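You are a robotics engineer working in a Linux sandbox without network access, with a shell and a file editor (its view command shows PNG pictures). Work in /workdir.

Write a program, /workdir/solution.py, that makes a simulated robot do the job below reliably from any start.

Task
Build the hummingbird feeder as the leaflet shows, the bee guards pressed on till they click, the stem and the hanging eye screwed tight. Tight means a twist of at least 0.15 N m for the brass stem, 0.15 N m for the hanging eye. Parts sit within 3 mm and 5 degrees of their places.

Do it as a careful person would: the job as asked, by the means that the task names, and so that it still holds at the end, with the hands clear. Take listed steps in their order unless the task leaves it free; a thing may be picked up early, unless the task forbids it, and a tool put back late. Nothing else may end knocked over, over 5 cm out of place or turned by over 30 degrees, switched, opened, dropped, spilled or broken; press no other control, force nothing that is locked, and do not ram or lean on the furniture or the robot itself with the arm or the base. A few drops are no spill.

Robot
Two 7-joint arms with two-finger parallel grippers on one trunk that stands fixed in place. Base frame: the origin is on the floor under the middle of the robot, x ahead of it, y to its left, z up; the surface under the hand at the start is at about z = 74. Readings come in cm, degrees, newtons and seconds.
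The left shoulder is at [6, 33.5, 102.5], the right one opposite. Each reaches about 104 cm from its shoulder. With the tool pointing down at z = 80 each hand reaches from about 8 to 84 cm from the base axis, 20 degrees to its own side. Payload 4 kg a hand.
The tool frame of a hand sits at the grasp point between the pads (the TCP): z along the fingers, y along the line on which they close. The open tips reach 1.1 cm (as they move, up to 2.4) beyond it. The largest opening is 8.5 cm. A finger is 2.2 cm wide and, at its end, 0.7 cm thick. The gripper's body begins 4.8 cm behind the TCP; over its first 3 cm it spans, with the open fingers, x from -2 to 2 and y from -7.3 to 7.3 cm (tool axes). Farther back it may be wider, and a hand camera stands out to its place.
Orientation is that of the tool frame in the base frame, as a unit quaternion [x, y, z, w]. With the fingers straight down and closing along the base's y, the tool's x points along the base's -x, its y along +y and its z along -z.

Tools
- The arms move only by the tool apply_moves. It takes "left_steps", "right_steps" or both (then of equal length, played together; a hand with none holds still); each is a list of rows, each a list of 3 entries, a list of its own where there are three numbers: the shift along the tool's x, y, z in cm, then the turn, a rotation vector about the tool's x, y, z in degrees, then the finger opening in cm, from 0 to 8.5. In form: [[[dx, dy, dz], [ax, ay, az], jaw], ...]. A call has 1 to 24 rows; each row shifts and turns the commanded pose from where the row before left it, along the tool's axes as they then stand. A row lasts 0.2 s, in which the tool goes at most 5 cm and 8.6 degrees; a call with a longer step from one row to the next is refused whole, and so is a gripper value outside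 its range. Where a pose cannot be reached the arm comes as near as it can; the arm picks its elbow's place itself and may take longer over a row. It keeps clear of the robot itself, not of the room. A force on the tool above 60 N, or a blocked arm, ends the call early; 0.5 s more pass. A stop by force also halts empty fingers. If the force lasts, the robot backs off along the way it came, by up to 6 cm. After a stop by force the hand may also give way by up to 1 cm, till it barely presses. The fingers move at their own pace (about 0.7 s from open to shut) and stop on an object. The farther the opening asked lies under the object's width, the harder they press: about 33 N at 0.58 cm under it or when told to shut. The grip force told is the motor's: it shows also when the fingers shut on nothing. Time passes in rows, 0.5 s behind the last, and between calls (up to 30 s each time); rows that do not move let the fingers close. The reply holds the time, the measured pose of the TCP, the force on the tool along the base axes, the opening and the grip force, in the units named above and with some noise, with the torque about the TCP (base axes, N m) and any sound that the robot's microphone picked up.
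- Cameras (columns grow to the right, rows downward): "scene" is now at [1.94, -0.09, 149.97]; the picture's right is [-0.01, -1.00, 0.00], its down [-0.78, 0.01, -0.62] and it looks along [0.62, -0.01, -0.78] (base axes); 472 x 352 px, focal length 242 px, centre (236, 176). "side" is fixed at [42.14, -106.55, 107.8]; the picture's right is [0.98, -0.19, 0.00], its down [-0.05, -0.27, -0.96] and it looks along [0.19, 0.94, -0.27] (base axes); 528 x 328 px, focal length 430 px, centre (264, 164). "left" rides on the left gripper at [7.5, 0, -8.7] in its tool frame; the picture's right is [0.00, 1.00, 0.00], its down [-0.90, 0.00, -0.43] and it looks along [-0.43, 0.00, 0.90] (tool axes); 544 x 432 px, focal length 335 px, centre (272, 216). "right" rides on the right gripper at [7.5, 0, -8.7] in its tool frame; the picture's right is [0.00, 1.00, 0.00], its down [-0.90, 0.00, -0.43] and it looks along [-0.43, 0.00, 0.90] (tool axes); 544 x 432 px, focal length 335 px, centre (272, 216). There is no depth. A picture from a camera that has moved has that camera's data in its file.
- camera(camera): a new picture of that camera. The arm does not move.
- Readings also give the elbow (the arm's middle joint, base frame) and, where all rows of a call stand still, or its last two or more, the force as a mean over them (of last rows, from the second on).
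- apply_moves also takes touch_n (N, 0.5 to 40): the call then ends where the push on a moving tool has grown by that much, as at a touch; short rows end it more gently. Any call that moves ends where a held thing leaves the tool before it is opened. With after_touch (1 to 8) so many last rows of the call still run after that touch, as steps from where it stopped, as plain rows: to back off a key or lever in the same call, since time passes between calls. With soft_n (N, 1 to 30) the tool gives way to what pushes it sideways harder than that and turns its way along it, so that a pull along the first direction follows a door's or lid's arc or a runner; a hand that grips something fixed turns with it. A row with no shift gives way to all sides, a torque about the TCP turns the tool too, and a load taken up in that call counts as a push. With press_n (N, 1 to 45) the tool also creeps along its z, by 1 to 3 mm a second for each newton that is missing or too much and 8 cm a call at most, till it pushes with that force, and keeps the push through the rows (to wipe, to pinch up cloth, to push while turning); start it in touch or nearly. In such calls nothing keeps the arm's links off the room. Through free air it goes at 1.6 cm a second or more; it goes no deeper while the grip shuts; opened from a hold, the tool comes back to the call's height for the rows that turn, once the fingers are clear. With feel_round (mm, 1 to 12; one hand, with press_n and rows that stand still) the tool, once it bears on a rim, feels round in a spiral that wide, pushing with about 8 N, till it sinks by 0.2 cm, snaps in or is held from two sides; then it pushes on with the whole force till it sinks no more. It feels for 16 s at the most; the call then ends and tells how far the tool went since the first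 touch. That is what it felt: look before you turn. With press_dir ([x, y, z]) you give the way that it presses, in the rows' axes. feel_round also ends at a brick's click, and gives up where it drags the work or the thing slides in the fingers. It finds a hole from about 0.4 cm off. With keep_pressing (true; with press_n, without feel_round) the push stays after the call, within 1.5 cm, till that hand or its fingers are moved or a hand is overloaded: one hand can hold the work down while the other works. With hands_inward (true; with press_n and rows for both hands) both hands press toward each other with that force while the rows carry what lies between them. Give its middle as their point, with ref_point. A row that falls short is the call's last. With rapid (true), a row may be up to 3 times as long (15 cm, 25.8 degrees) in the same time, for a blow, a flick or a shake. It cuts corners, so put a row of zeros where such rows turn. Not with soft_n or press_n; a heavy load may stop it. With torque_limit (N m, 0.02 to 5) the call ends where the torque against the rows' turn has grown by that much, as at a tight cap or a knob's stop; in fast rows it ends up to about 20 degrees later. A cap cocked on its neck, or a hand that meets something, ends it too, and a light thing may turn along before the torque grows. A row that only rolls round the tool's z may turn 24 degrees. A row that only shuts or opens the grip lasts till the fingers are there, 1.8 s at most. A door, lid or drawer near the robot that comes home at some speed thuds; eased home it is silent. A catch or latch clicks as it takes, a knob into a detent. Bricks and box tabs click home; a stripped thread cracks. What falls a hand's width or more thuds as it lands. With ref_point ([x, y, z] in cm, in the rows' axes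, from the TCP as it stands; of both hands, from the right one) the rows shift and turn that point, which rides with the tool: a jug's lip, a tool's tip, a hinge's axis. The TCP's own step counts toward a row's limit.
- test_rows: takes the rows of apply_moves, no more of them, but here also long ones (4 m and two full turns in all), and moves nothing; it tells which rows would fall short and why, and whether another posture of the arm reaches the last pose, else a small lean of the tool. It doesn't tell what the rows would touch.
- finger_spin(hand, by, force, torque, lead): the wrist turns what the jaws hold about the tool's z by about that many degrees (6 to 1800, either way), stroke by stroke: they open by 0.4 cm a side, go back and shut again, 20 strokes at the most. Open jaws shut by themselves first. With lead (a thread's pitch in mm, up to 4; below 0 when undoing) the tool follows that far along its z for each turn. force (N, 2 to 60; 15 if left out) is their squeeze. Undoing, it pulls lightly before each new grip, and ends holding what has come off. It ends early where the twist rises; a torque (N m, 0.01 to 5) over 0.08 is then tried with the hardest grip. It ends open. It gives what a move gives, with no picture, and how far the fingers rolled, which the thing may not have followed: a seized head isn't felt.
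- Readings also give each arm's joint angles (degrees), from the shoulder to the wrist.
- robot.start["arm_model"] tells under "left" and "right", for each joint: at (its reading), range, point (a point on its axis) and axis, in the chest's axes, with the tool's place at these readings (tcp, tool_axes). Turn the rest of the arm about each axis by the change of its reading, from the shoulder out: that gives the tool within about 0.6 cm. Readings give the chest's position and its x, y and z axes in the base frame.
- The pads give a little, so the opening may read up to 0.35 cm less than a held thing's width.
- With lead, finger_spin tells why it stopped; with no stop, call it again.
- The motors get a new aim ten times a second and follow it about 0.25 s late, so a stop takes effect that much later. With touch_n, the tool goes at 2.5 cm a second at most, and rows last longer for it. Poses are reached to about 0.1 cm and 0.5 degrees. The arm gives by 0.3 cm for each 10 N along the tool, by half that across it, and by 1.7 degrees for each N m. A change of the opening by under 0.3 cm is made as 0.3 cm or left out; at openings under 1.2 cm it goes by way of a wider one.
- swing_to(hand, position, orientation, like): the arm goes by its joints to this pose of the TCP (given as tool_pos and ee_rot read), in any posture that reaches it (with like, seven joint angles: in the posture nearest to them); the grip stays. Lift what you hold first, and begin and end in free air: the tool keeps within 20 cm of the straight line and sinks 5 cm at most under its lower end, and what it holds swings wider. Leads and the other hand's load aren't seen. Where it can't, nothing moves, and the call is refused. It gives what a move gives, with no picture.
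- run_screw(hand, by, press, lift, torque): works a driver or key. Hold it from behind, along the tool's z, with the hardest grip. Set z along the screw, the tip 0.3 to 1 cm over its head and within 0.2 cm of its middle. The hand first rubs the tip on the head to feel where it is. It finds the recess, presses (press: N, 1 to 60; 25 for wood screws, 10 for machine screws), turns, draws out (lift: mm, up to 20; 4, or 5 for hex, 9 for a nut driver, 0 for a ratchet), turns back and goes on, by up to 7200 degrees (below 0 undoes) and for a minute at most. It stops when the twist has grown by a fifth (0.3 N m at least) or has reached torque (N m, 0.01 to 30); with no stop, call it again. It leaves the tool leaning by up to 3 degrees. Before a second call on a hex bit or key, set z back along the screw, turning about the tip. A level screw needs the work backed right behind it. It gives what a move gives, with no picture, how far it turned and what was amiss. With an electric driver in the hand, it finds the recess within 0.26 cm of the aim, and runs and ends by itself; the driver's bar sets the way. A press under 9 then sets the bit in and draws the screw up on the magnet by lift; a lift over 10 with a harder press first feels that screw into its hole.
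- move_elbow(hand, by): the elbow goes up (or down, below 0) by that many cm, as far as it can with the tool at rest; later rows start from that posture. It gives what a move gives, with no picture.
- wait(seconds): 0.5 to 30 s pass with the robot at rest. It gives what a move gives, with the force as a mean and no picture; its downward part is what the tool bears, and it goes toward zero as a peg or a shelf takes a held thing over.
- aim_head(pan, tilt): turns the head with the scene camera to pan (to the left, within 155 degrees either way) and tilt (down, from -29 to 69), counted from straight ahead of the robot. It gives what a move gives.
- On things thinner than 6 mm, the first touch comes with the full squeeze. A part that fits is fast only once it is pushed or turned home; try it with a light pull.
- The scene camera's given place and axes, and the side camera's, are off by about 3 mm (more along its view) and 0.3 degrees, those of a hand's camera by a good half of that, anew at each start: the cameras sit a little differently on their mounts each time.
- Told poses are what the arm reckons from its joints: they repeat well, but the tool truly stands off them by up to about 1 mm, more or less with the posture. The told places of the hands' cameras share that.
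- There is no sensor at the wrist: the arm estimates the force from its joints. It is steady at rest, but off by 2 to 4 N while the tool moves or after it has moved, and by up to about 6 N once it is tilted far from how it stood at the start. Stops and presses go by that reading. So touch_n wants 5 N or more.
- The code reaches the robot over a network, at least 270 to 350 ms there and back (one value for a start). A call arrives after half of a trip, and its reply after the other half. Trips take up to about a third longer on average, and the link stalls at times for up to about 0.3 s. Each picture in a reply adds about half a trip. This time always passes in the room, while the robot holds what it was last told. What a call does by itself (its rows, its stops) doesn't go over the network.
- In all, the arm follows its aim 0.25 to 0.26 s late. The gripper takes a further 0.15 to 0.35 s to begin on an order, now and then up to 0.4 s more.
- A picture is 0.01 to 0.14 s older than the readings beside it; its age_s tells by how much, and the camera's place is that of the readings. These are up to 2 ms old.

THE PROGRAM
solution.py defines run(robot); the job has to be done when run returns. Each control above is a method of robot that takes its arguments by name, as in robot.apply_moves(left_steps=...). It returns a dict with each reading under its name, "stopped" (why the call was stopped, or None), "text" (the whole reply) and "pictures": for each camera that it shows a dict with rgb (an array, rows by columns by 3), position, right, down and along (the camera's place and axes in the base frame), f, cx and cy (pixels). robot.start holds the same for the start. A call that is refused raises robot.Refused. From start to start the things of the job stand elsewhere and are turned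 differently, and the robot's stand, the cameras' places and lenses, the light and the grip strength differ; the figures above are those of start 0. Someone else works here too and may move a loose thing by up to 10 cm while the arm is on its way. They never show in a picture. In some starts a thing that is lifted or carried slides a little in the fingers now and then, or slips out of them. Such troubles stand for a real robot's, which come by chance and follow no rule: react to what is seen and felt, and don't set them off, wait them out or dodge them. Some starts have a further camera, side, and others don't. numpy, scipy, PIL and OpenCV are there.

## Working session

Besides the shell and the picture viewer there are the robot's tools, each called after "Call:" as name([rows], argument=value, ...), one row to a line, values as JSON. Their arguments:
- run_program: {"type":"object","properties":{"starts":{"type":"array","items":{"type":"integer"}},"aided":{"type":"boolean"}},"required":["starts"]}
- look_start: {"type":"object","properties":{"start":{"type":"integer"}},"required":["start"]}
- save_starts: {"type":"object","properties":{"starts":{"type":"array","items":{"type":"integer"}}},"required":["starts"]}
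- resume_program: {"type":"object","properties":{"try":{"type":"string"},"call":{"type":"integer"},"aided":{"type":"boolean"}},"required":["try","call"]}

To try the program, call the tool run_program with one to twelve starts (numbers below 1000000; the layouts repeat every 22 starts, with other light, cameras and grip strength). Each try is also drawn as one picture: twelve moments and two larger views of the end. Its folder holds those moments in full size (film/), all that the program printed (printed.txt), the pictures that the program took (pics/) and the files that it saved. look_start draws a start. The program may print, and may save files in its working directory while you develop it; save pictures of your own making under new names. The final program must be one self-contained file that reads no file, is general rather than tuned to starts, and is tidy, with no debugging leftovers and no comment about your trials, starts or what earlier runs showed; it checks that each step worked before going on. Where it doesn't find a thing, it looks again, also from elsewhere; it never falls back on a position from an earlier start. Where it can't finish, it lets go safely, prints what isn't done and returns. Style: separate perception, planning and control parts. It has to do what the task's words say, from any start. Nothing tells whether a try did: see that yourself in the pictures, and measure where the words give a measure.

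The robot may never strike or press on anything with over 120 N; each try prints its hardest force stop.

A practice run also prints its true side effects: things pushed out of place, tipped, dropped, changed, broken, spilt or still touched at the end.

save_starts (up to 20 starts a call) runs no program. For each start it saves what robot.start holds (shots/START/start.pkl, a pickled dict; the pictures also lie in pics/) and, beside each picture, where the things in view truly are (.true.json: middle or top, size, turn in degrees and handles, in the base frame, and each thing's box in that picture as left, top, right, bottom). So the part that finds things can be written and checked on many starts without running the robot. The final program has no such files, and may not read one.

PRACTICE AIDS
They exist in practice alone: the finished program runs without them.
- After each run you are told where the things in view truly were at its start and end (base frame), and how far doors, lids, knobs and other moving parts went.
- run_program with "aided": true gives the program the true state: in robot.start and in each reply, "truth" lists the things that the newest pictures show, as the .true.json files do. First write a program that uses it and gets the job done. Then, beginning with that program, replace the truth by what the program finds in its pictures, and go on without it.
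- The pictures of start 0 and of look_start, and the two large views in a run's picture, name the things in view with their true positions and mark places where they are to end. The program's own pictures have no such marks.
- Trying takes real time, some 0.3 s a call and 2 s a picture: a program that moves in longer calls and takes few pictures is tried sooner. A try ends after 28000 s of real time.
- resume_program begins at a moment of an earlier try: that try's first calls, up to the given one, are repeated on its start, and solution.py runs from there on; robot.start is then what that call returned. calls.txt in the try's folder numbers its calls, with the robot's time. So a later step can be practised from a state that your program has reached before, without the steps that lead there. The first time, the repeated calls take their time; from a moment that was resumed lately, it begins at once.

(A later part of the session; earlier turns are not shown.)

Call:
run_program(starts=[0], aided=true)

```text
start 0: the program ran to its end; ended at 17 s after 11 calls; force stops 0; side effects: none; picture: runs/003_start0/film.png
truly, at the start (base frame, cm): nectar dish middle [68.1, -3.5, 77.2], turned 57.0 degrees; perch ring middle [65.4, 23.5, 74.8], turned -76.0 degrees; feeder cover middle [63.2, -29.7, 75.4], turned -166.0 degrees; flower middle [47.5, 9.9, 74.6], turned 104.0 degrees; flower middle [86.9, -34.9, 74.6], turned 130.0 degrees; flower middle [63.2, -57.0, 74.6], turned 154.0 degrees; flower middle [44.2, -8.5, 74.6], turned 125.0 degrees; flower middle [48.7, -30.1, 74.6], turned -152.0 degrees; ant moat middle [34.6, 16.3, 75.4], turned 140.0 degrees; bee guard middle [73.7, -46.7, 74.8], turned 88.0 degrees; bee guard middle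 [46.8, -52.6, 74.8], turned 72.0 degrees; bee guard middle [68.8, -46.7, 74.8], turned 77.0 degrees; bee guard middle [65.1, -42.8, 74.8], turned -21.0 degrees; bee guard middle [46.0, -42.7, 74.8], turned 141.0 degrees; brass stem middle [42.9, 18.3, 75.0], turned -52.0 degrees; hanging eye middle [43.8, 37.4, 74.8], turned -132.0 degrees
truly, at the end (base frame, cm): nectar dish middle [68.1, -3.5, 77.2], turned 57.0 degrees; perch ring middle [65.4, 23.5, 74.8], turned -76.0 degrees; feeder cover middle [63.2, -29.7, 75.4], turned -166.0 degrees; flower middle [47.5, 9.9, 74.6], turned 104.0 degrees; flower middle [86.9, -34.9, 74.6], turned 130.0 degrees; flower middle [63.2, -57.0, 74.6], turned 154.0 degrees; flower middle [44.2, -8.5, 74.6], turned 125.0 degrees; flower middle [48.7, -30.1, 74.6], turned -152.0 degrees; ant moat middle [34.6, 16.3, 75.4], turned 140.0 degrees; bee guard middle [73.7, -46.7, 74.8], turned 88.0 degrees; bee guard middle [46.8, -52.6, 74.8], turned 72.0 degrees; bee guard middle [68.8, -46.7, 74.8], turned 77.0 degrees; bee guard middle [65.1, -42.8, 74.8], turned -21.0 degrees; bee guard middle [46.0, -42.7, 74.8], turned 141.0 degrees; brass stem middle [42.9, 18.3, 75.0], turned -52.0 degrees; hanging eye middle [43.8, 37.4, 74.8], turned -132.0 degrees
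0, 'foot_top_z': [74.0, 75.2]}, {'name': 'flower', 'centre': [48.7, -30.1, 74.6], 'size': [3.0, 2.9, 1.2], 'yaw': -152.0, 'tilt': 0, 'foot_top_z': [74.0, 75.2]}, {'name': 'ant moat', 'centre': [34.6, 16.3, 75.4], 'size': [4.9, 4.9, 2.8], 'yaw': 140.0, 'tilt': 0, 'foot_top_z': [74.0, 76.8]}, {'name': 'bee guard', 'centre': [73.7, -46.7, 74.8], 'size': [1.6, 1.6, 1.6], 'yaw': 88.0, 'tilt': 0, 'foot_top_z': [74.0, 75.6]}, {'name': 'bee guard', 'centre': [46.8, -52.6, 74.8], 'size': [1.6, 1.6, 1.6], 'yaw': 72.0, 'tilt': 0, 'foot_top_z': [74.0, 75.6]}, {'name': 'bee guard', 'centre': [68.8, -46.7, 74.8], 'size': [1.6, 1.6, 1.6], 'yaw': 77.0, 'tilt': 0, 'foot_top_z': [74.0, 75.6]}, {'name': 'bee guard', 'centre': [65.1, -42.8, 74.8], 'size': [1.6, 1.6, 1.6], 'yaw': -21.0, 'tilt': 0, 'foot_top_z': [74.0, 75.6]}, {'name': 'bee guard', 'centre': [46.0, -42.7, 74.8], 'size': [1.6, 1.6, 1.6], 'yaw': 141.0, 'tilt': 0, 'foot_top_z': [74.0, 75.6]}, {'name': 'brass stem', 'centre': [42.9, 18.3, 75.0], 'size': [2.6, 2.6, 9.4], 'yaw': -52.0, 'tilt': 95, 'foot_top_z': [73.2, 76.7]}, {'name': 'hanging eye', 'centre': [43.8, 37.4, 74.8], 'size': [3.9, 2.2, 5.3], 'yaw': -132.0, 'tilt': 103, 'foot_top_z': [73.1, 76.5]}]}
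apply_moves 5.4 None [] 0.96
  err [-7.06 -4.85 -0.11] [-0.36 -0.27  0.01]
camera None None ['right'] 0.76
apply_moves 7.5 None [] 0.86
  err [-1.38  2.04 -0.07] [-0.36 -0.27  0.01]
camera None None ['right'] 0.64
apply_moves 9.9 None [] 0.85
  err [0.06 0.05 0.12] [ 0.15 -0.49  0.07]
camera None None ['right'] 0.52
apply_moves 12.4 None [] 0.95
  err [-0.18 -6.06 -0.17] [-0.07 -0.23  0.15]
camera None None ['right'] 0.66
apply_moves 17.1 None [] 1.66
  err [ 0.13 -0.06  0.17] [ 0.23 -0.11 -0.11]
time: 17.1
left_tool_pos: [51.83, 16.24, 100.79]
left_ee_rot: [0.0, 1.0, 0.0, 0.0]
left_wrist_force: [-0.6, -0.4, 0.0]
left_moment: [0.02, -0.03, 0.03]
left_width: 8.51
left_grip_force: 0.1
left_joint angles: [3.2, 28.9, -27.5, 78.7, 13.3, 75.6, 149.0]
left_elbow: [26.1, 32.51, 139.51]
right_tool_pos: [55.13, -25.06, 100.17]
right_ee_rot: [-0.001, 1.0, -0.002, 0.001]
right_wrist_force: [-1.1, 0.4, 0.3]
right_moment: [-0.12, -0.25, -0.07]
right_width: 8.51
right_grip_force: 0.1
right_joint angles: [-21.7, 39.1, -58.2, 77.0, 33.1, 81.4, 144.8]
right_elbow: [29.99, -43.4, 135.51]
right joints allow a turn about the tool's z of: [360.0, -50.0]
chest position: [-0.01, -0.0, 102.48]
chest axes: [[1.0, 0.0, 0.0], [0.0, 1.0, 0.0], [0.0, 0.0, 1.0]]
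head pan, tilt: [-0.7, 51.7]
```

```bash
cd /workdir; ls -R runs/003_start0 | head -50; head -c 2500 runs/003_start0/printed.txt; cat runs/003_start0/calls.txt | cut -c1-400
```

```text
runs/003_start0:
calls.txt
film
film.png
pics
printed.txt
solution.py

runs/003_start0/film:
00_0s.png
01_0s.png
02_5s.png
03_5s.png
04_5s.png
05_5s.png
06_12s.png
07_12s.png
08_12s.png
09_12s.png
10_17s.png
11_17s.png

runs/003_start0/pics:
000_left.json
000_left.png
000_right.json
000_right.png
000_scene.json
000_scene.png
000_side.json
000_side.png
002_right.json
002_right.png
005_right.json
005_right.png
007_right.json
007_right.png
009_right.json
009_right.png
012_right.json
012_right.png
['Refused', '__class__', '__delattr__', '__dict__', '__dir__', '__doc__', '__eq__', '__firstlineno__', '__format__', '__ge__', '__getattr__', '__getattribute__', '__getstate__', '__gt__', '__hash__', '__init__', '__init_subclass__', '__le__', '__lt__', '__module__', '__ne__', '__new__', '__reduce__', '__reduce_ex__', '__repr__', '__setattr__', '__sizeof__', '__static_attributes__', '__str__', '__subclasshook__', '__weakref__', '_answer', '_n', 'start']
apply_moves 2.9 None [] 1.16
  err [ 0.07  0.   -0.  ] [0.29 0.35 0.14]
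camera None None ['right'] 0.82
taken
{'stopped': None, 'taken': '', 'truth': [{'name': 'nectar dish', 'centre': [68.1, -3.5, 77.2], 'size': [16.2, 16.2, 6.4], 'yaw': 57.0, 'tilt': 0, 'foot_top_z': [74.0, 80.4]}, {'name': 'perch ring', 'centre': [65.4, 23.5, 74.8], 'size': [21.2, 21.2, 1.7], 'yaw': -76.0, 'tilt': 0, 'foot_top_z': [74.0, 75.7]}, {'name': 'feeder cover', 'centre': [63.2, -29.7, 75.4], 'size': [15.9, 15.9, 2.9], 'yaw': -166.0, 'tilt': 0, 'foot_top_z': [74.0, 76.9]}, {'name': 'flower', 'centre': [47.5, 9.9, 74.6], 'size': [3.0, 2.9, 1.2], 'yaw': 104.0, 'tilt': 0, 'foot_top_z': [74.0, 75.2]}, {'name': 'flower', 'centre': [86.9, -34.9, 74.6], 'size': [3.0, 2.9, 1.2], 'yaw': 130.0, 'tilt': 0, 'foot_top_z': [74.0, 75.2]}, {'name': 'flower', 'centre': [63.2, -57.0, 74.6], 'size': [3.0, 2.9, 1.2], 'yaw': 154.0, 'tilt': 0, 'foot_top_z': [74.0, 75.2]}, {'name': 'flower', 'centre': [44.2, -8.5, 74.6], 'size': [3.0, 2.9, 1.2], 'yaw': 125.0, 'tilt': 0, 'foot_top_z': [74.0, 75.2]}, {'name': 'flower', 'centre': [48.7, -30.1, 74.6], 'size': [3.0, 2.9, 1.2], 'yaw': -152.0, 'tilt': 0, 'foot_top_z': [74.0, 75.2]}, {'name': 'ant moat', 'centre': [34.6, 16.3, 75.4], 'size': [4.9, 4.9, 2.8], 'yaw': 140.0, 'tilt': 0, 'foot_top_z': [74.0, 76.8]}, {'name': 'bee guard', 'centre': [73.7, -46.7, 74.8], 'size': [1.6, 1.6, 1.6], 'yaw': 88.0, 'tilt': 0, 'foot_top_z': [74.0, 75.6]}, {'name': 'bee guard', 'centre': [46.8, -52.6, 74.8], 'size': [1.6, 1.6, 1.6], 'yaw': 72.0, 'tilt': 0, 'foot_top_z': [74.0, 75.6]}, {'name': 'bee guard', 'centre': [68.8, -46.7, 74.8], 'size': [1.6, 1.6, 1.6], 'yaw': 77.0, 'tilt': 0, 'foot_top_z': [74.0, 75.6]}, {'name': 'bee guard', 'centre': [65.1, -42.8, 74.8], 'size': [1.6, 1.6, 1.6], 'yaw': -21.0, 'tilt': 0, 'foot_top_z': [74.0, 75.6]}, {'name': 'bee guard',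 'centre': [46.0, -42.7, 74.8], 'size': [1.6, 1.6, 1.6], 'yaw': 141.0, 'tilt': 0, 'foot_top_z': [74.0, 75.6]}, {'name': 'brass stem', 'centre': [42.9, 18.3, 75.0], 'si1 2.9 s apply_moves
2 3.3 s camera
3 5.4 s apply_moves
4 5.8 s camera
5 7.5 s apply_moves
6 8.0 s camera
7 9.9 s apply_moves
8 10.2 s camera
9 12.4 s apply_moves
10 12.7 s camera
11 17.1 s apply_moves
```

View /workdir/runs/003_start0/film.png

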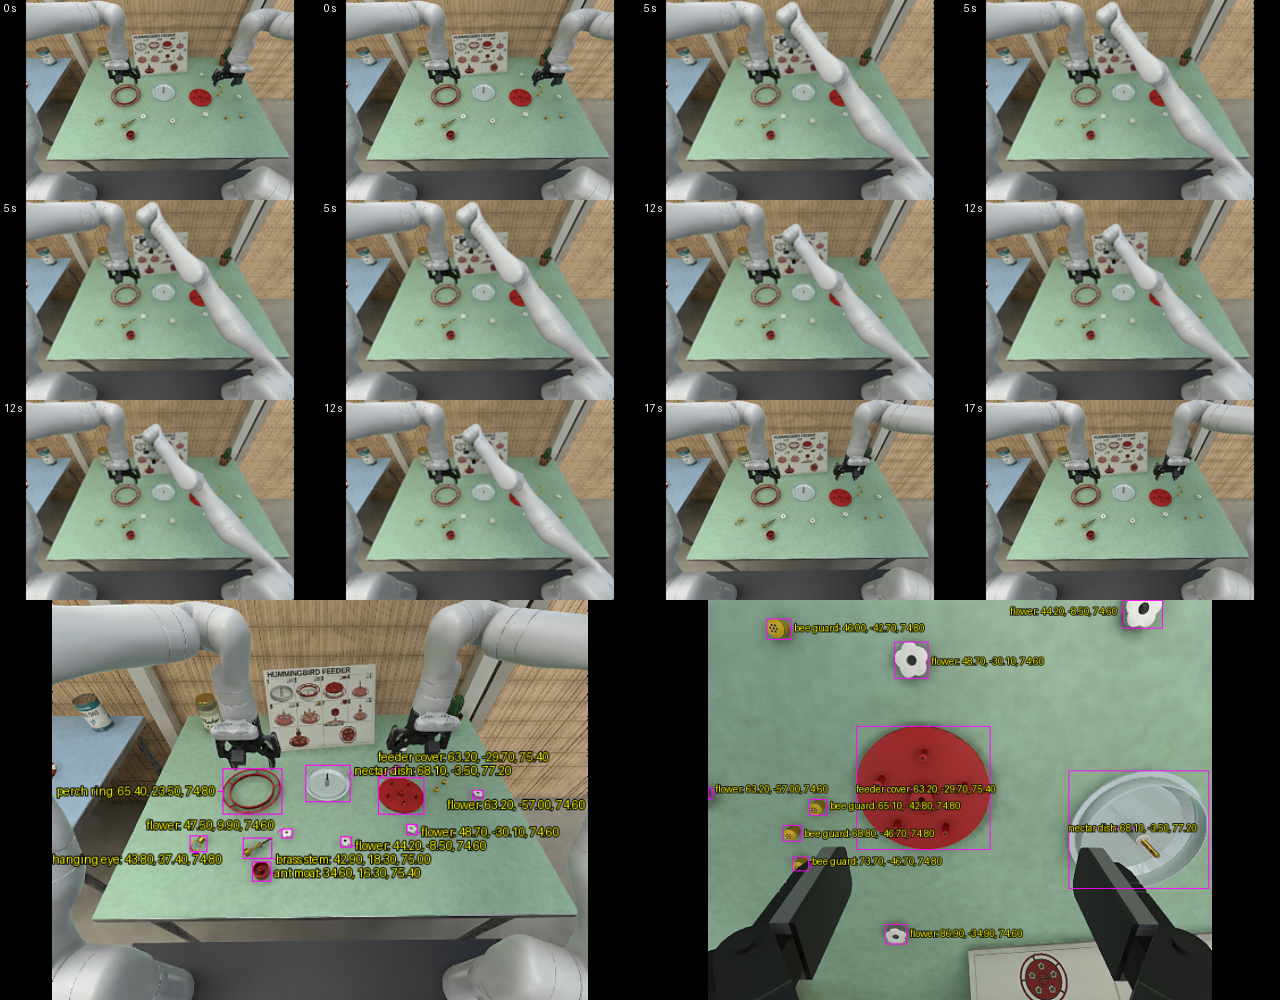

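```bash
cd /workdir; cat > tmp/mont.py <<'E'
import sys
from PIL import Image, ImageDraw
def mont(files,out,cols=2,scale=1.0,rot=False,crop=None):
    ims=[]
    for f in files:
        im=Image.open(f).convert('RGB')
        if crop: im=im.crop(crop)
        if rot: im=im.rotate(180)
        im=im.resize((int(im.width*scale),int(im.height*scale)),Image.LANCZOS)
        ImageDraw.Draw(im).text((3,3),f.split('/')[-1],fill=(255,255,0))
        ims.append(im)
    w=max(i.width for i in ims);h=max(i.height for i in ims)
    rows=(len(ims)+cols-1)//cols
    W=Image.new('RGB',(w*cols,h*rows))
    for k,i in enumerate(ims): W.paste(i,((k%cols)*w,(k//cols)*h))
    W.save(out)
if __name__=='__main__':
    import argparse
    a=argparse.ArgumentParser(); a.add_argument('files',nargs='+'); a.add_argument('-o',default='tmp/m.png'); a.add_argument('-c',type=int,default=2); a.add_argument('-s',type=float,default=1); a.add_argument('-r',action='store_true'); a.add_argument('--crop',type=int,nargs=4)
    x=a.parse_args(); mont(x.files,x.o,x.c,x.s,x.r,x.crop)
E
python3 tmp/mont.py runs/003_start0/pics/0{05,07,12,09}_right.png -r -s 1.7 -o tmp/m.png; python3 tmp/mont.py runs/003_start0/pics/002_right.png -r -s 2.5 -c 1 -o tmp/m2.png
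```

```text
(no output)
```

View /workdir/tmp/m.png

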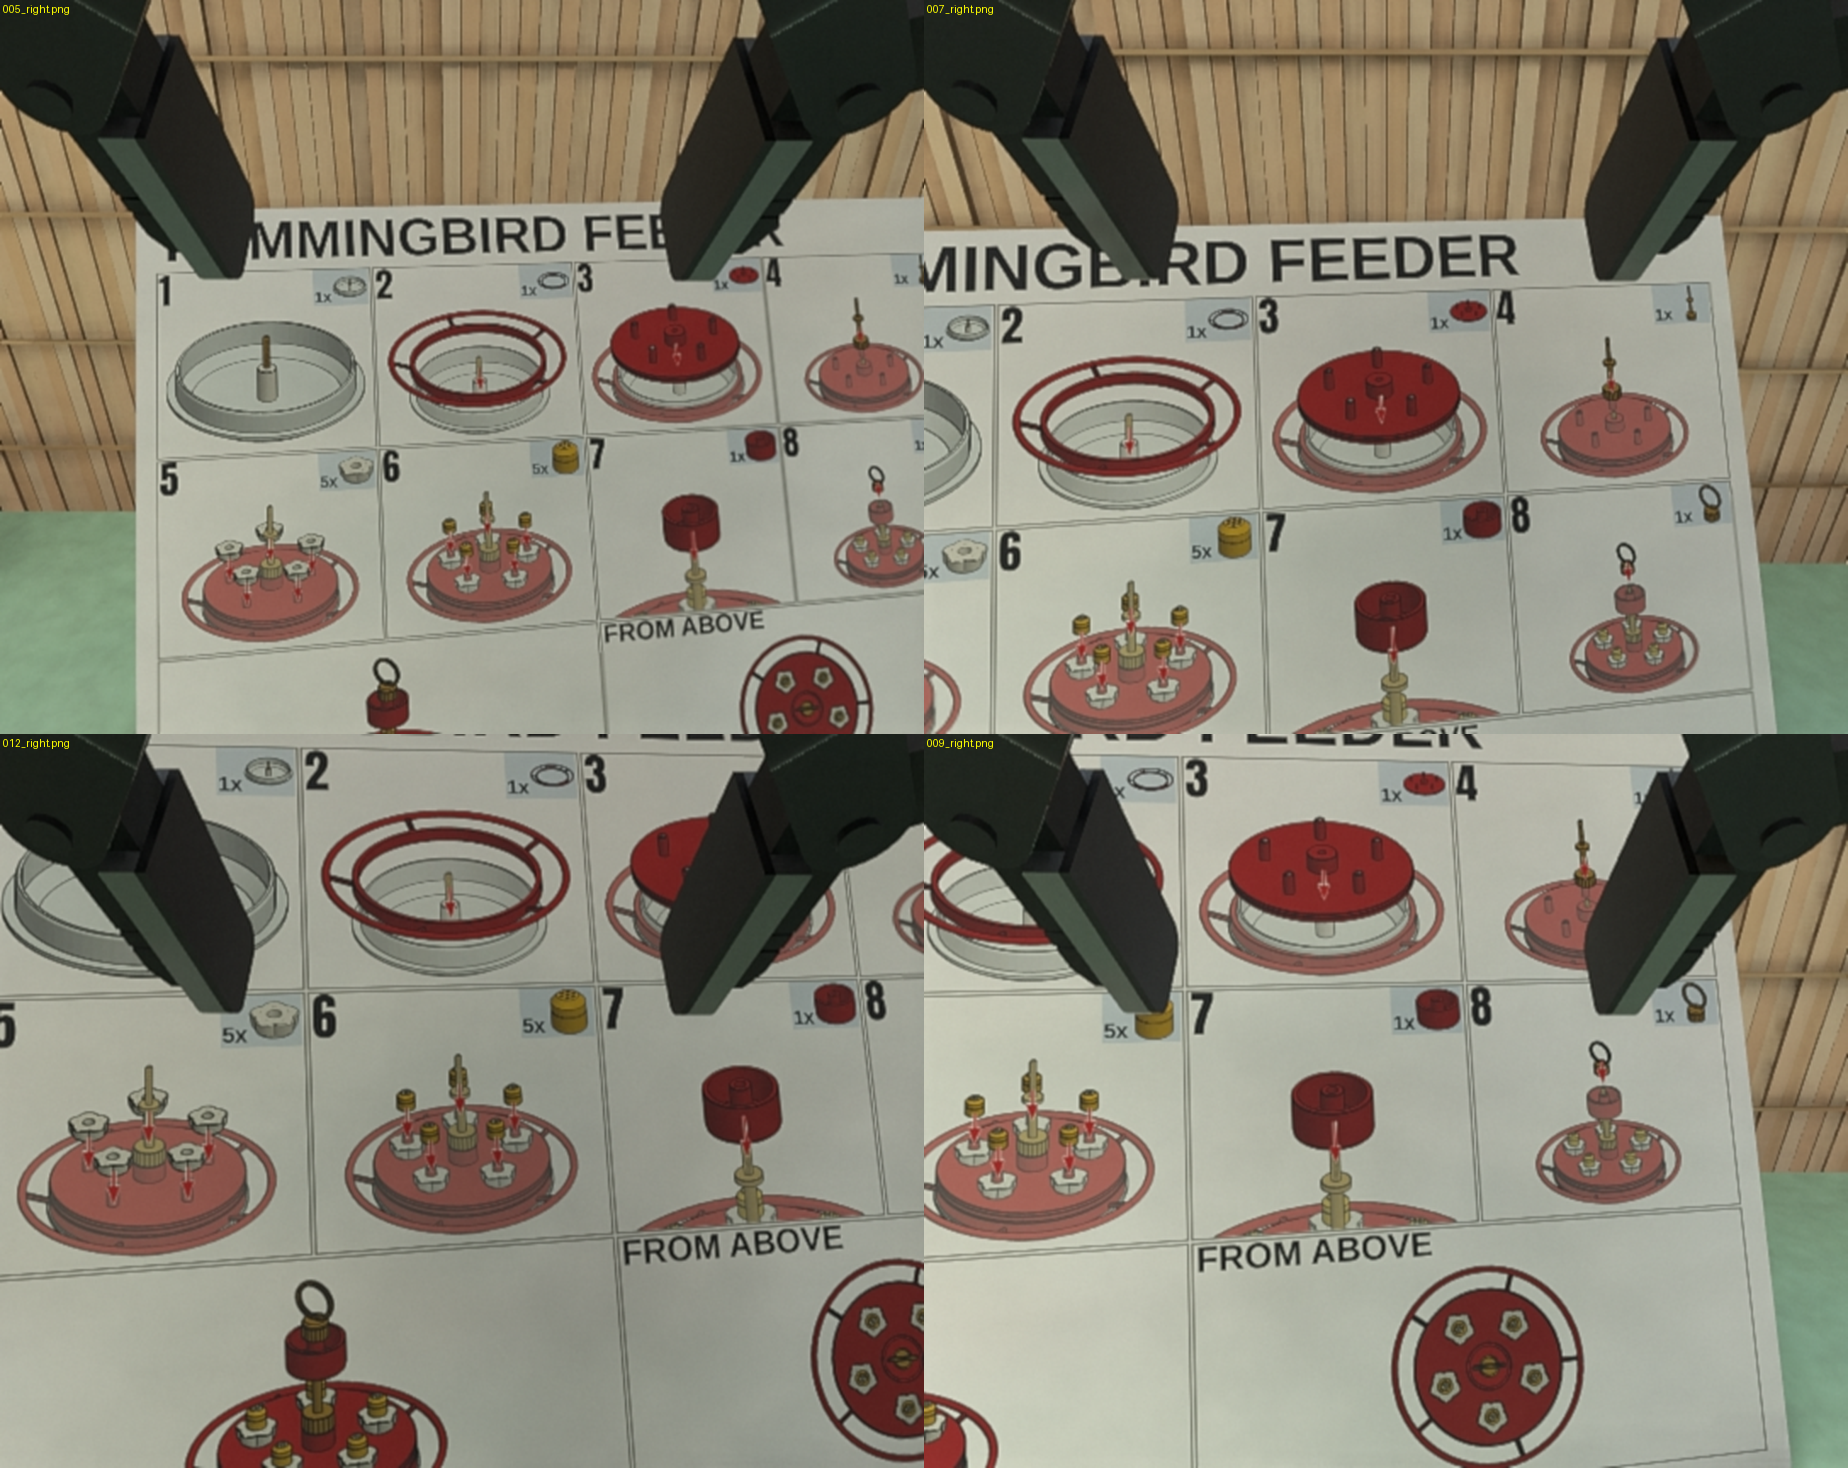

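View /workdir/tmp/m2.png

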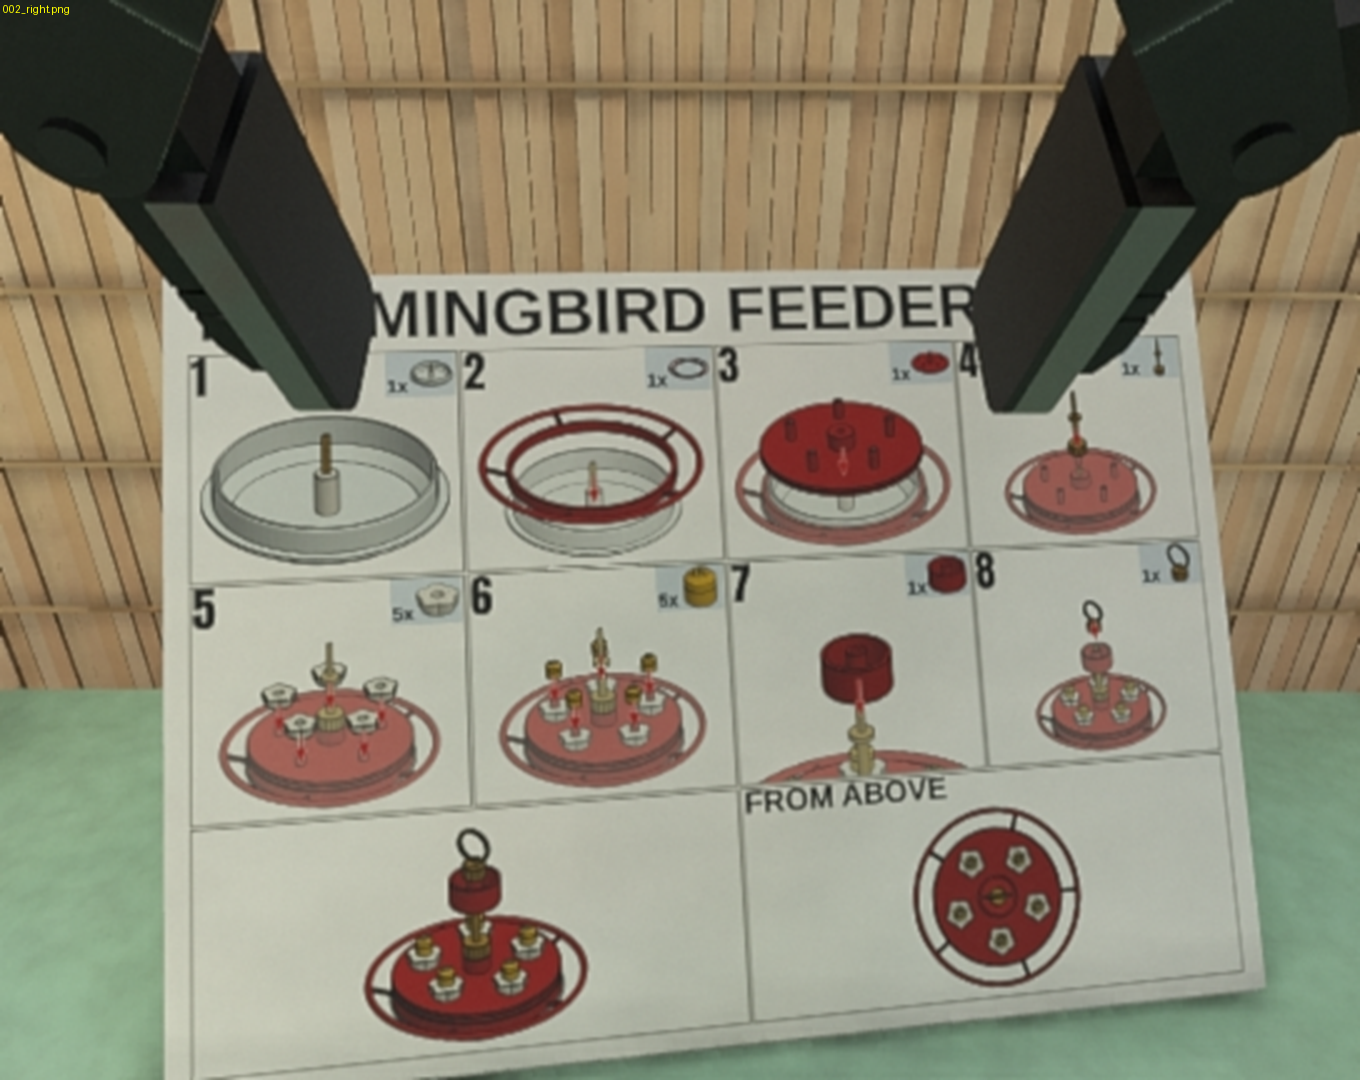

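```bash
cd /workdir; cat > tmp/devlib.py <<'E'
import numpy as np, pickle, time, json
from scipy.spatial.transform import Rotation as Rot
D=Rot.from_quat([0,1,0,0])
class Dev:
    def __init__(s, robot):
        s.robot=robot; s.state=dict(robot.start); s.n=0; s.shots=[]
    def pose(s,h):
        return np.array(s.state[h+'_tool_pos'],float), Rot.from_quat(s.state[h+'_ee_rot'])
    def call(s,name,quiet=False,**k):
        r=getattr(s.robot,name)(**k); s.n+=1
        s.state.update(r)
        if not quiet: print(s.n,name,r.get('time'),r.get('stopped'))
        return r
    def goto(s,h,p,R,jaw=8.5,step=4,**k):
        p=np.array(p,float)
        p0,R0=s.pose(h)
        rv=(R0.inv()*R).as_rotvec()
        n=int(max(1,np.ceil(np.linalg.norm(p-p0)/step), np.ceil(np.degrees(np.linalg.norm(rv))/8)))
        rows=[]
        for i in range(n):
            Ri=R0*Rot.from_rotvec(rv*i/n)
            rows.append([Ri.inv().apply((p-p0)/n).tolist(), np.degrees(rv/n).tolist(), jaw])
        for i in range(0,n,24):
            r=s.call('apply_moves', quiet=True, **{h+'_steps':rows[i:i+24]},**k)
            if r['stopped']: break
        print(s.n,'goto',h,np.round(p,2),'err',np.round(s.pose(h)[0]-p,2), np.round(np.degrees((R.inv()*s.pose(h)[1]).as_rotvec()),2),r['stopped'],r[h+'_joint angles'],'F',r[h+'_wrist_force'],'w',r[h+'_width'])
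        return r
    def shot(s,c,tag):
        r=s.call('camera',quiet=True,camera=c)
        p=r['pictures'][c]
        s.shots.append(dict(tag=tag,cam=c,pic=p,truth=r.get('truth'),state={k:v for k,v in s.state.items() if k not in('pictures','truth')}))
        print(s.n,'shot',len(s.shots)-1,tag)
        return r
    def save(s): pickle.dump(s.shots,open('shots.pkl','wb'))
    def look(s,h,target,dist,az,el,tag,jaw=8.5):
        R=Rot.from_euler('z',az,degrees=True)*Rot.from_euler('y',-(64.5-el),degrees=True)*D
        al=R.apply([-0.43,0,0.903])
        cam=np.array(target)-al*dist
        p=cam-R.apply([7.5,0,-8.7])
        s.goto(h,p,R,jaw)
        return s.shot(h,tag)
    def up(s,h,z=92):
        p,R=s.pose(h); p[2]=z; s.goto(h,p,R)
E
cat tmp/devlib.py > solution.py; cat >> solution.py <<'E'
def run(robot):
    d=Dev(robot)
    try:
        d.goto('left',[45,35,100],D)
        h='right'
        d.look(h,[63.2,-29.7,75],22,0,89,'cover top')
        d.look(h,[63.2,-29.7,75.5],20,0,45,'cover 45')
        d.look(h,[63.2,-29.7,75.5],22,0,16,'cover side')
        d.up(h)
        d.look(h,[48.7,-30.1,74.6],15,0,89,'flower top')
        d.look(h,[48.7,-30.1,74.6],15,0,50,'flower 50')
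        d.look(h,[48.7,-30.1,74.6],15,0,22,'flower side')
        d.up(h)
        d.look(h,[46,-42.7,74.8],15,0,89,'guard top')
        d.look(h,[46,-42.7,74.8],15,0,50,'guard 50')
        d.look(h,[46,-42.7,74.8],15,0,22,'guard side')
        d.up(h)
        d.look(h,[68.1,-3.5,76],22,20,70,'dish top')
        d.look(h,[68.1,-3.5,76],20,20,45,'dish 45')
        d.look(h,[68.1,-3.5,77],24,10,12,'dish side')
        d.look(h,[68.1,-3.5,77],20,-30,25,'dish side2')
        d.up(h,96)
        d.goto(h,[45,-35,100],D)
        h='left'
        d.look(h,[65.4,23.5,75],27,0,89,'ring top')
        d.look(h,[65.4,23.5,75],24,0,45,'ring 45')
        d.look(h,[65.4,23.5,75],26,-20,18,'ring side')
        d.look(h,[60,23.5,75],16,0,50,'ring close')
        d.up(h)
        d.look(h,[42.9,18.3,75],16,0,89,'stem top')
        d.look(h,[42.9,18.3,75],16,-52,40,'stem end')
        d.up(h)
        d.look(h,[42.9,18.3,75],16,38-180,30,'stem side')
        d.up(h)
        d.look(h,[42.9,18.3,75],16,-52-170,40,'stem nutend')
        d.up(h)
        d.look(h,[34.6,16.3,75.4],16,-140,89,'moat top')
        d.look(h,[34.6,16.3,75.4],16,-90,55,'moat 55')
        d.look(h,[34.6,16.3,75.4],16,-90,20,'moat side')
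        d.up(h)
        d.look(h,[43.8,37.4,74.8],15,-42,89,'eye top')
        d.look(h,[43.8,37.4,74.8],15,-42,25,'eye a')
        d.up(h)
        d.look(h,[43.8,37.4,74.8],15,-132,25,'eye b')
        d.up(h)
    finally:
        d.save()
E
```

```text
(no output)
```

Call:
run_program(starts=[0], aided=true)

```text
start 0: the program ran to its end; ended at 111 s after 67 calls; force stops 0; side effects: none; picture: runs/004_start0/film.png
truly, at the start (base frame, cm): nectar dish middle [68.1, -3.5, 77.2], turned 57.0 degrees; perch ring middle [65.4, 23.5, 74.8], turned -76.0 degrees; feeder cover middle [63.2, -29.7, 75.4], turned -166.0 degrees; flower middle [47.5, 9.9, 74.6], turned 104.0 degrees; flower middle [86.9, -34.9, 74.6], turned 130.0 degrees; flower middle [63.2, -57.0, 74.6], turned 154.0 degrees; flower middle [44.2, -8.5, 74.6], turned 125.0 degrees; flower middle [48.7, -30.1, 74.6], turned -152.0 degrees; ant moat middle [34.6, 16.3, 75.4], turned 140.0 degrees; bee guard middle [73.7, -46.7, 74.8], turned 88.0 degrees; bee guard middle [46.8, -52.6, 74.8], turned 72.0 degrees; bee guard middle [68.8, -46.7, 74.8], turned 77.0 degrees; bee guard middle [65.1, -42.8, 74.8], turned -21.0 degrees; bee guard middle [46.0, -42.7, 74.8], turned 141.0 degrees; brass stem middle [42.9, 18.3, 75.0], turned -52.0 degrees; hanging eye middle [43.8, 37.4, 74.8], turned -132.0 degrees
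truly, at the end (base frame, cm): nectar dish middle [68.1, -3.5, 77.2], turned 57.0 degrees; perch ring middle [65.4, 23.5, 74.8], turned -76.0 degrees; feeder cover middle [63.2, -29.7, 75.4], turned -166.0 degrees; flower middle [47.5, 9.9, 74.6], turned 104.0 degrees; flower middle [86.9, -34.9, 74.6], turned 130.0 degrees; flower middle [63.2, -57.0, 74.6], turned 154.0 degrees; flower middle [44.2, -8.5, 74.6], turned 125.0 degrees; flower middle [48.7, -30.1, 74.6], turned -152.0 degrees; ant moat middle [34.6, 16.3, 75.4], turned 140.0 degrees; bee guard middle [73.7, -46.7, 74.8], turned 88.0 degrees; bee guard middle [46.8, -52.6, 74.8], turned 72.0 degrees; bee guard middle [68.8, -46.7, 74.8], turned 77.0 degrees; bee guard middle [65.1, -42.8, 74.8], turned -21.0 degrees; bee guard middle [46.0, -42.7, 74.8], turned 141.0 degrees; brass stem middle [42.9, 18.3, 75.0], turned -52.0 degrees; hanging eye middle [43.8, 37.4, 74.8], turned -132.0 degrees
4 goto left [41.78 19.73 80.49] err [ 0.08 -0.   -0.03] [-0.34 -0.26  0.21] None [-1.5, 30.0, -10.2, 136.9, 69.6, -12.8, 154.5] F [-0.8, 0.7, -1.0] w 8.51
45 shot 18 stem end
46 goto left [41.86 19.73 92.  ] err [ 0.    0.08 -0.01] [ 0.11 -0.09 -0.44] None [21.6, 10.1, 17.8, 129.4, 136.0, -30.9, 83.6] F [-0.4, 0.4, -1.8] w 8.51
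47 goto left [45.06 19.99 80.09] err [0.04 0.02 0.01] [0.19 0.08 0.46] None [3.5, 50.2, 1.8, 88.8, 156.0, -70.6, 154.6] F [0.3, -1.2, -1.4] w 8.51
48 shot 19 stem side
49 goto left [45.1  20.01 92.  ] err [ 0.01 -0.1   0.07] [-0.17  0.33 -0.17] None [3.7, 39.2, 2.0, 84.3, 157.5, -84.6, 148.2] F [1.0, -0.5, -2.0] w 8.51
50 goto left [44.25 17.08 80.49] err [0.3  1.11 4.46] [-15.66  -3.34 -27.47] None [17.1, 47.0, -0.5, 80.4, 175.4, -80.8, 175.3] F [-0.8, 0.3, -0.2] w 8.51
51 shot 20 stem nutend
52 goto left [44.55 18.19 92.  ] err [-0.05 -0.03  0.04] [ 0.01  0.11 -0.  ] None [17.0, 41.5, -0.7, 76.4, 175.5, -90.1, 174.4] F [0.1, 0.4, -3.0] w 8.51
53 goto left [32.34 14.41 80.37] err [ 0.03  0.08 -0.  ] [ 0.29  0.05 -0.03] None [94.5, 40.2, 51.3, 131.9, 164.7, -21.6, 103.5] F [0.5, -0.3, 1.3] w 8.51
54 shot 21 moat top
55 goto left [34.6  16.64 81.17] err [ 0.05 -0.05  0.05] [ 0.33 -0.24  0.05] None [50.0, 29.1, 38.7, 131.5, 126.7, -34.7, 121.8] F [-1.4, 0.1, -1.1] w 8.51
56 shot 22 moat 55
57 goto left [34.6  19.89 79.93] err [-0.04  0.    0.01] [-0.34  0.04  0.23] None [-22.4, 43.1, -7.3, 135.0, 110.6, -40.4, 175.3] F [0.1, -0.5, -3.0] w 8.51
58 shot 23 moat side
59 goto left [34.56 19.89 92.  ] err [-0.07 -0.02 -0.01] [-0.03  0.18 -0.07] None [-20.4, 20.6, -4.4, 131.3, 128.1, -56.0, 146.9] F [0.8, -0.4, -2.2] w 8.51
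60 goto left [46.   35.42 78.77] err [ 0.1  -0.05 -0.1 ] [-0.09  0.36  0.49] None [34.0, 54.0, 45.3, 96.1, 159.7, -61.5, 58.3] F [-0.2, -0.1, 0.0] w 8.51
61 shot 24 eye top
62 goto left [42.11 38.92 79.21] err [ 0.05 -0.04 -0.02] [-0.18 -0.02 -0.1 ] None [-79.1, 57.9, -55.0, 135.7, 114.7, 5.1, 150.8] F [0.1, -0.6, -1.1] w 8.51
63 shot 25 eye a
64 goto left [42.16 38.88 92.  ] err [-0.14  0.05  0.05] [-0.11  0.16 -0.12] None [-73.8, 22.0, -40.4, 130.7, 131.3, -33.1, 120.0] F [0.2, 0.2, -1.2] w 8.51
65 goto left [45.32 39.09 79.21] err [ 0.15 -0.04 -0.06] [-0.3  -0.48  0.27] None [-30.0, 57.9, -15.3, 79.7, 173.5, -78.7, 153.0] F [0.4, 0.2, -0.6] w 8.51
66 shot 26 eye b
67 goto left [45.47 39.05 92.  ] err [-0.08 -0.1   0.04] [-0.09  0.61  0.13] None [-30.2, 45.9, -16.1, 76.6, 171.1, -92.5, 150.0] F [0.8, 0.1, -2.4] w 8.51
```

```bash
cd /workdir; ls runs/004_start0; grep -v shot runs/004_start0/printed.txt | head -28 | cut -c1-200; cat > tmp/showshots.py <<'E'
import sys,pickle
from PIL import Image, ImageDraw
import argparse
a=argparse.ArgumentParser(); a.add_argument('pkl'); a.add_argument('idx',nargs='*',type=int); a.add_argument('-o',default='tmp/m.png'); a.add_argument('-c',type=int,default=2); a.add_argument('-s',type=float,default=1); a.add_argument('-r',action='store_true'); a.add_argument('--crop',type=int,nargs=4)
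x=a.parse_args()
S=pickle.load(open(x.pkl,'rb'))
ims=[]
for i in (x.idx or range(len(S))):
    im=Image.fromarray(S[i]['pic']['rgb'])
    if x.crop: im=im.crop(x.crop)
    if x.r: im=im.rotate(180)
    im=im.resize((int(im.width*x.s),int(im.height*x.s)),Image.BICUBIC)
    ImageDraw.Draw(im).text((3,3),f"{i} {S[i]['tag']}",fill=(255,255,0))
    ims.append(im)
w=max(i.width for i in ims);h=max(i.height for i in ims); cols=x.c
W=Image.new('RGB',(w*cols,h*((len(ims)+cols-1)//cols)))
for k,i in enumerate(ims): W.paste(i,((k%cols)*w,(k//cols)*h))
W.save(x.o)
E
python3 tmp/showshots.py runs/004_start0/shots.pkl 9 10 11 12 -r -s 1.7; python3 tmp/showshots.py runs/004_start0/shots.pkl 13 14 15 16 -r -s 1.7 -o tmp/m2.png
```

```text
calls.txt
film
film.png
pics
printed.txt
shots.pkl
solution.py
1 goto left [ 45.  35. 100.] err [ 0.09 -0.06  0.04] [0. 0. 0.] None [-23.8, 16.1, -26.7, 98.3, 7.8, 67.5, 175.0] F [-0.1, -0.9, -0.1] w 8.51
2 goto right [ 66.05 -29.7   85.97] err [-0.48 -0.12  0.34] [-0.22 -0.73 -0.05] None [-0.3, 77.3, -37.8, 11.0, 33.8, 117.5, 172.9] F [-0.8, -1.9, 0.2] w 8.51
4 goto right [ 59.04 -29.7   83.96] err [ 0.   -0.03  0.11] [ 0.21  0.05 -0.15] None [-25.9, 43.0, -46.7, 106.5, 63.4, 36.4, 121.8] F [-0.6, -1.0, 0.5] w 8.51
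6 goto right [ 53.54 -29.7   81.43] err [ 0.04  0.05 -0.07] [-0.06  0.09  0.15] None [-23.1, 54.3, -43.3, 143.2, 152.1, 66.7, 35.3] F [-0.8, -0.5, 1.5] w 8.51
8 goto right [ 53.58 -29.65  92.  ] err [-0.03  0.02  0.01] [ 0.21 -0.26 -0.09] None [-31.1, 29.5, -51.6, 139.7, 136.5, 41.6, 42.7] F [-2.0, 1.2, 0.4] w 8.51
9 goto right [ 51.66 -30.1   78.57] err [ 0.03 -0.08  0.07] [-0.38  0.1  -0.43] None [-20.3, 65.6, -50.1, 73.6, 37.1, 84.2, 149.5] F [0.7, -1.4, 1.5] w 8.51
11 goto right [ 48.5  -30.1   79.55] err [-0.09  0.07 -0.1 ] [ 0.36 -0.09  0.07] None [-23.5, 39.4, -40.2, 123.6, 73.6, 27.4, 105.4] F [-0.3, -1.7, 0.1] w 8.51
13 goto right [ 46.2  -30.1   78.88] err [ 0.65 -0.07  0.17] [0.   7.95 0.  ] None [-30.8, 54.5, -55.7, 145.1, 133.5, 59.3, 49.3] F [-2.4, 0.5, 1.7] w 8.51
15 goto right [ 46.85 -30.17  92.  ] err [0.07 0.04 0.06] [ 0.11 -0.11 -0.03] None [-44.8, 19.9, -63.3, 137.0, 96.2, 24.4, 79.5] F [-2.2, -0.5, 0.2] w 8.51
16 goto right [ 48.96 -42.7   78.77] err [-0.11  0.08 -0.06] [-0.34  0.46 -0.07] None [-36.3, 67.1, -56.6, 78.2, 46.1, 87.7, 155.2] F [1.1, -0.7, 0.5] w 8.51
18 goto right [ 45.8  -42.7   79.75] err [ 0.01 -0.06  0.12] [ 0.31 -0.43 -0.27] None [-55.4, 45.6, -56.6, 125.9, 79.6, 34.0, 121.8] F [0.1, -0.5, 0.5] w 8.51
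20 goto right [ 43.5  -42.7   79.08] err [ 0.8  -0.04  0.21] [0.15 9.15 0.07] None [-66.7, 60.1, -65.5, 145.1, 134.1, 49.7, 79.8] F [-1.1, -0.5, 0.5] w 8.51
22 goto right [ 44.3  -42.74  92.  ] err [0.07 0.07 0.03] [ 0.08 -0.   -0.14] None [-81.9, 24.2, -73.0, 136.8, 82.7, 13.9, 119.0] F [0.1, -0.6, 0.5] w 8.51
23 goto right [67.27 -3.8  87.3 ] err [-0.02 -0.05 -0.05] [-0.07  0.19  0.05] None [19.1, 74.3, -56.8, 17.5, 52.6, 101.2, 165.9] F [-0.8, -0.6, 2.0] w 8.51
25 goto right [64.19 -4.92 84.46] err [0.   0.02 0.03] [ 0.   -0.15  0.25] None [-1.2, 57.9, -56.7, 81.9, 66.5, 53.7, 129.0] F [-0.5, -0.6, 0.6] w 8.51
27 goto right [56.27 -5.59 82.66] err [-0.02  0.02 -0.01] [-0.29 -0.06 -0.22] None [9.2, 57.2, -46.7, 124.6, 133.9, 69.6, 40.0] F [-1.5, 0.1, 1.7] w 8.51
29 goto right [62.21 -0.1  83.52] err [ 0.04 -0.08 -0.04] [ 0.23  0.24 -0.06] None [24.5, 64.2, -49.1, 74.7, 86.9, 80.9, 58.5] F [-2.1, -0.9, 0.9] w 8.51
31 goto right [62.25 -0.18 96.  ] err [-0.02 -0.05 -0.05] [-0.14  0.02 -0.07] None [23.7, 54.9, -53.8, 68.5, 80.6, 88.3, 70.3] F [-1.2, 0.1, 0.3] w 8.51
32 goto right [ 45. -35. 100.] err [-0.13  0.15  0.  ] [-0.46 -0.69  0.  ] None [-53.3, 47.6, -95.7, 98.5, 47.6, 87.7, 133.2] F [-0.8, -0.7, 0.7] w 8.51
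33 goto left [68.16 23.5  90.97] err [-3.14  1.47  1.06] [ 0.22 -3.3   0.05] None [6.0, 69.7, -3.6, 13.5, 0.5, 117.8, 172.3] F [0.4, -0.9, -0.8] w 8.51
35 goto left [58.41 23.5  86.29] err [-0.05  0.06  0.01] [-0.09  0.05  0.13] None [-0.6, 32.8, -19.0, 105.5, 33.2, 27.8, 138.6] F [-0.4, 0.7, 0.2] w 8.51
37 goto left [52.95 28.03 82.5 ] err [0.01 0.06 0.04] [-0.15  0.01  0.11] None [18.0, 42.4, 33.3, 142.7, 41.5, -59.0, 157.9] F [-0.1, -0.1, -0.1] w 8.51
39 goto left [59.16 23.5  80.72] err [-0.02 -0.03 -0.01] [ 0.08  0.02 -0.24] None [-9.0, 44.2, -32.4, 100.9, 48.7, 34.2, 127.2] F [-1.2, 1.5, 1.0] w 8.51
41 goto left [59.14 23.47 92.  ] err [-0.01 -0.05 -0.01] [ 0.   -0.11  0.  ] None [-15.2, 35.7, -42.8, 94.0, 38.0, 49.6, 138.0] F [0.0, 0.4, -0.8] w 8.51
42 goto left [45.85 18.3  79.97] err [-0.05  0.06 -0.  ] [-0.18  0.21  0.31] None [-6.8, 57.9, -42.6, 83.1, 25.3, 74.6, 141.1] F [0.9, -0.2, -0.2] w 8.51
44 goto left [41.78 19.73 80.49] err [ 0.08 -0.   -0.03] [-0.34 -0.26  0.21] None [-1.5, 30.0, -10.2, 136.9, 69.6, -12.8, 154.5] F [-0.8, 0.7, -1.0] w 8.51
46 goto left [41.86 19.73 92.  ] err [ 0.    0.08 -0.01] [ 0.11 -0.09 -0.44] None [21.6, 10.1, 17.8, 129.4, 136.0, -30.9, 83.6] F [-0.4, 0.4, -1.8] w 8.51
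47 goto left [45.06 19.99 80.09] err [0.04 0.02 0.01] [0.19 0.08 0.46] None [3.5, 50.2, 1.8, 88.8, 156.0, -70.6, 154.6] F [0.3, -1.2, -1.4] w 8.51
```

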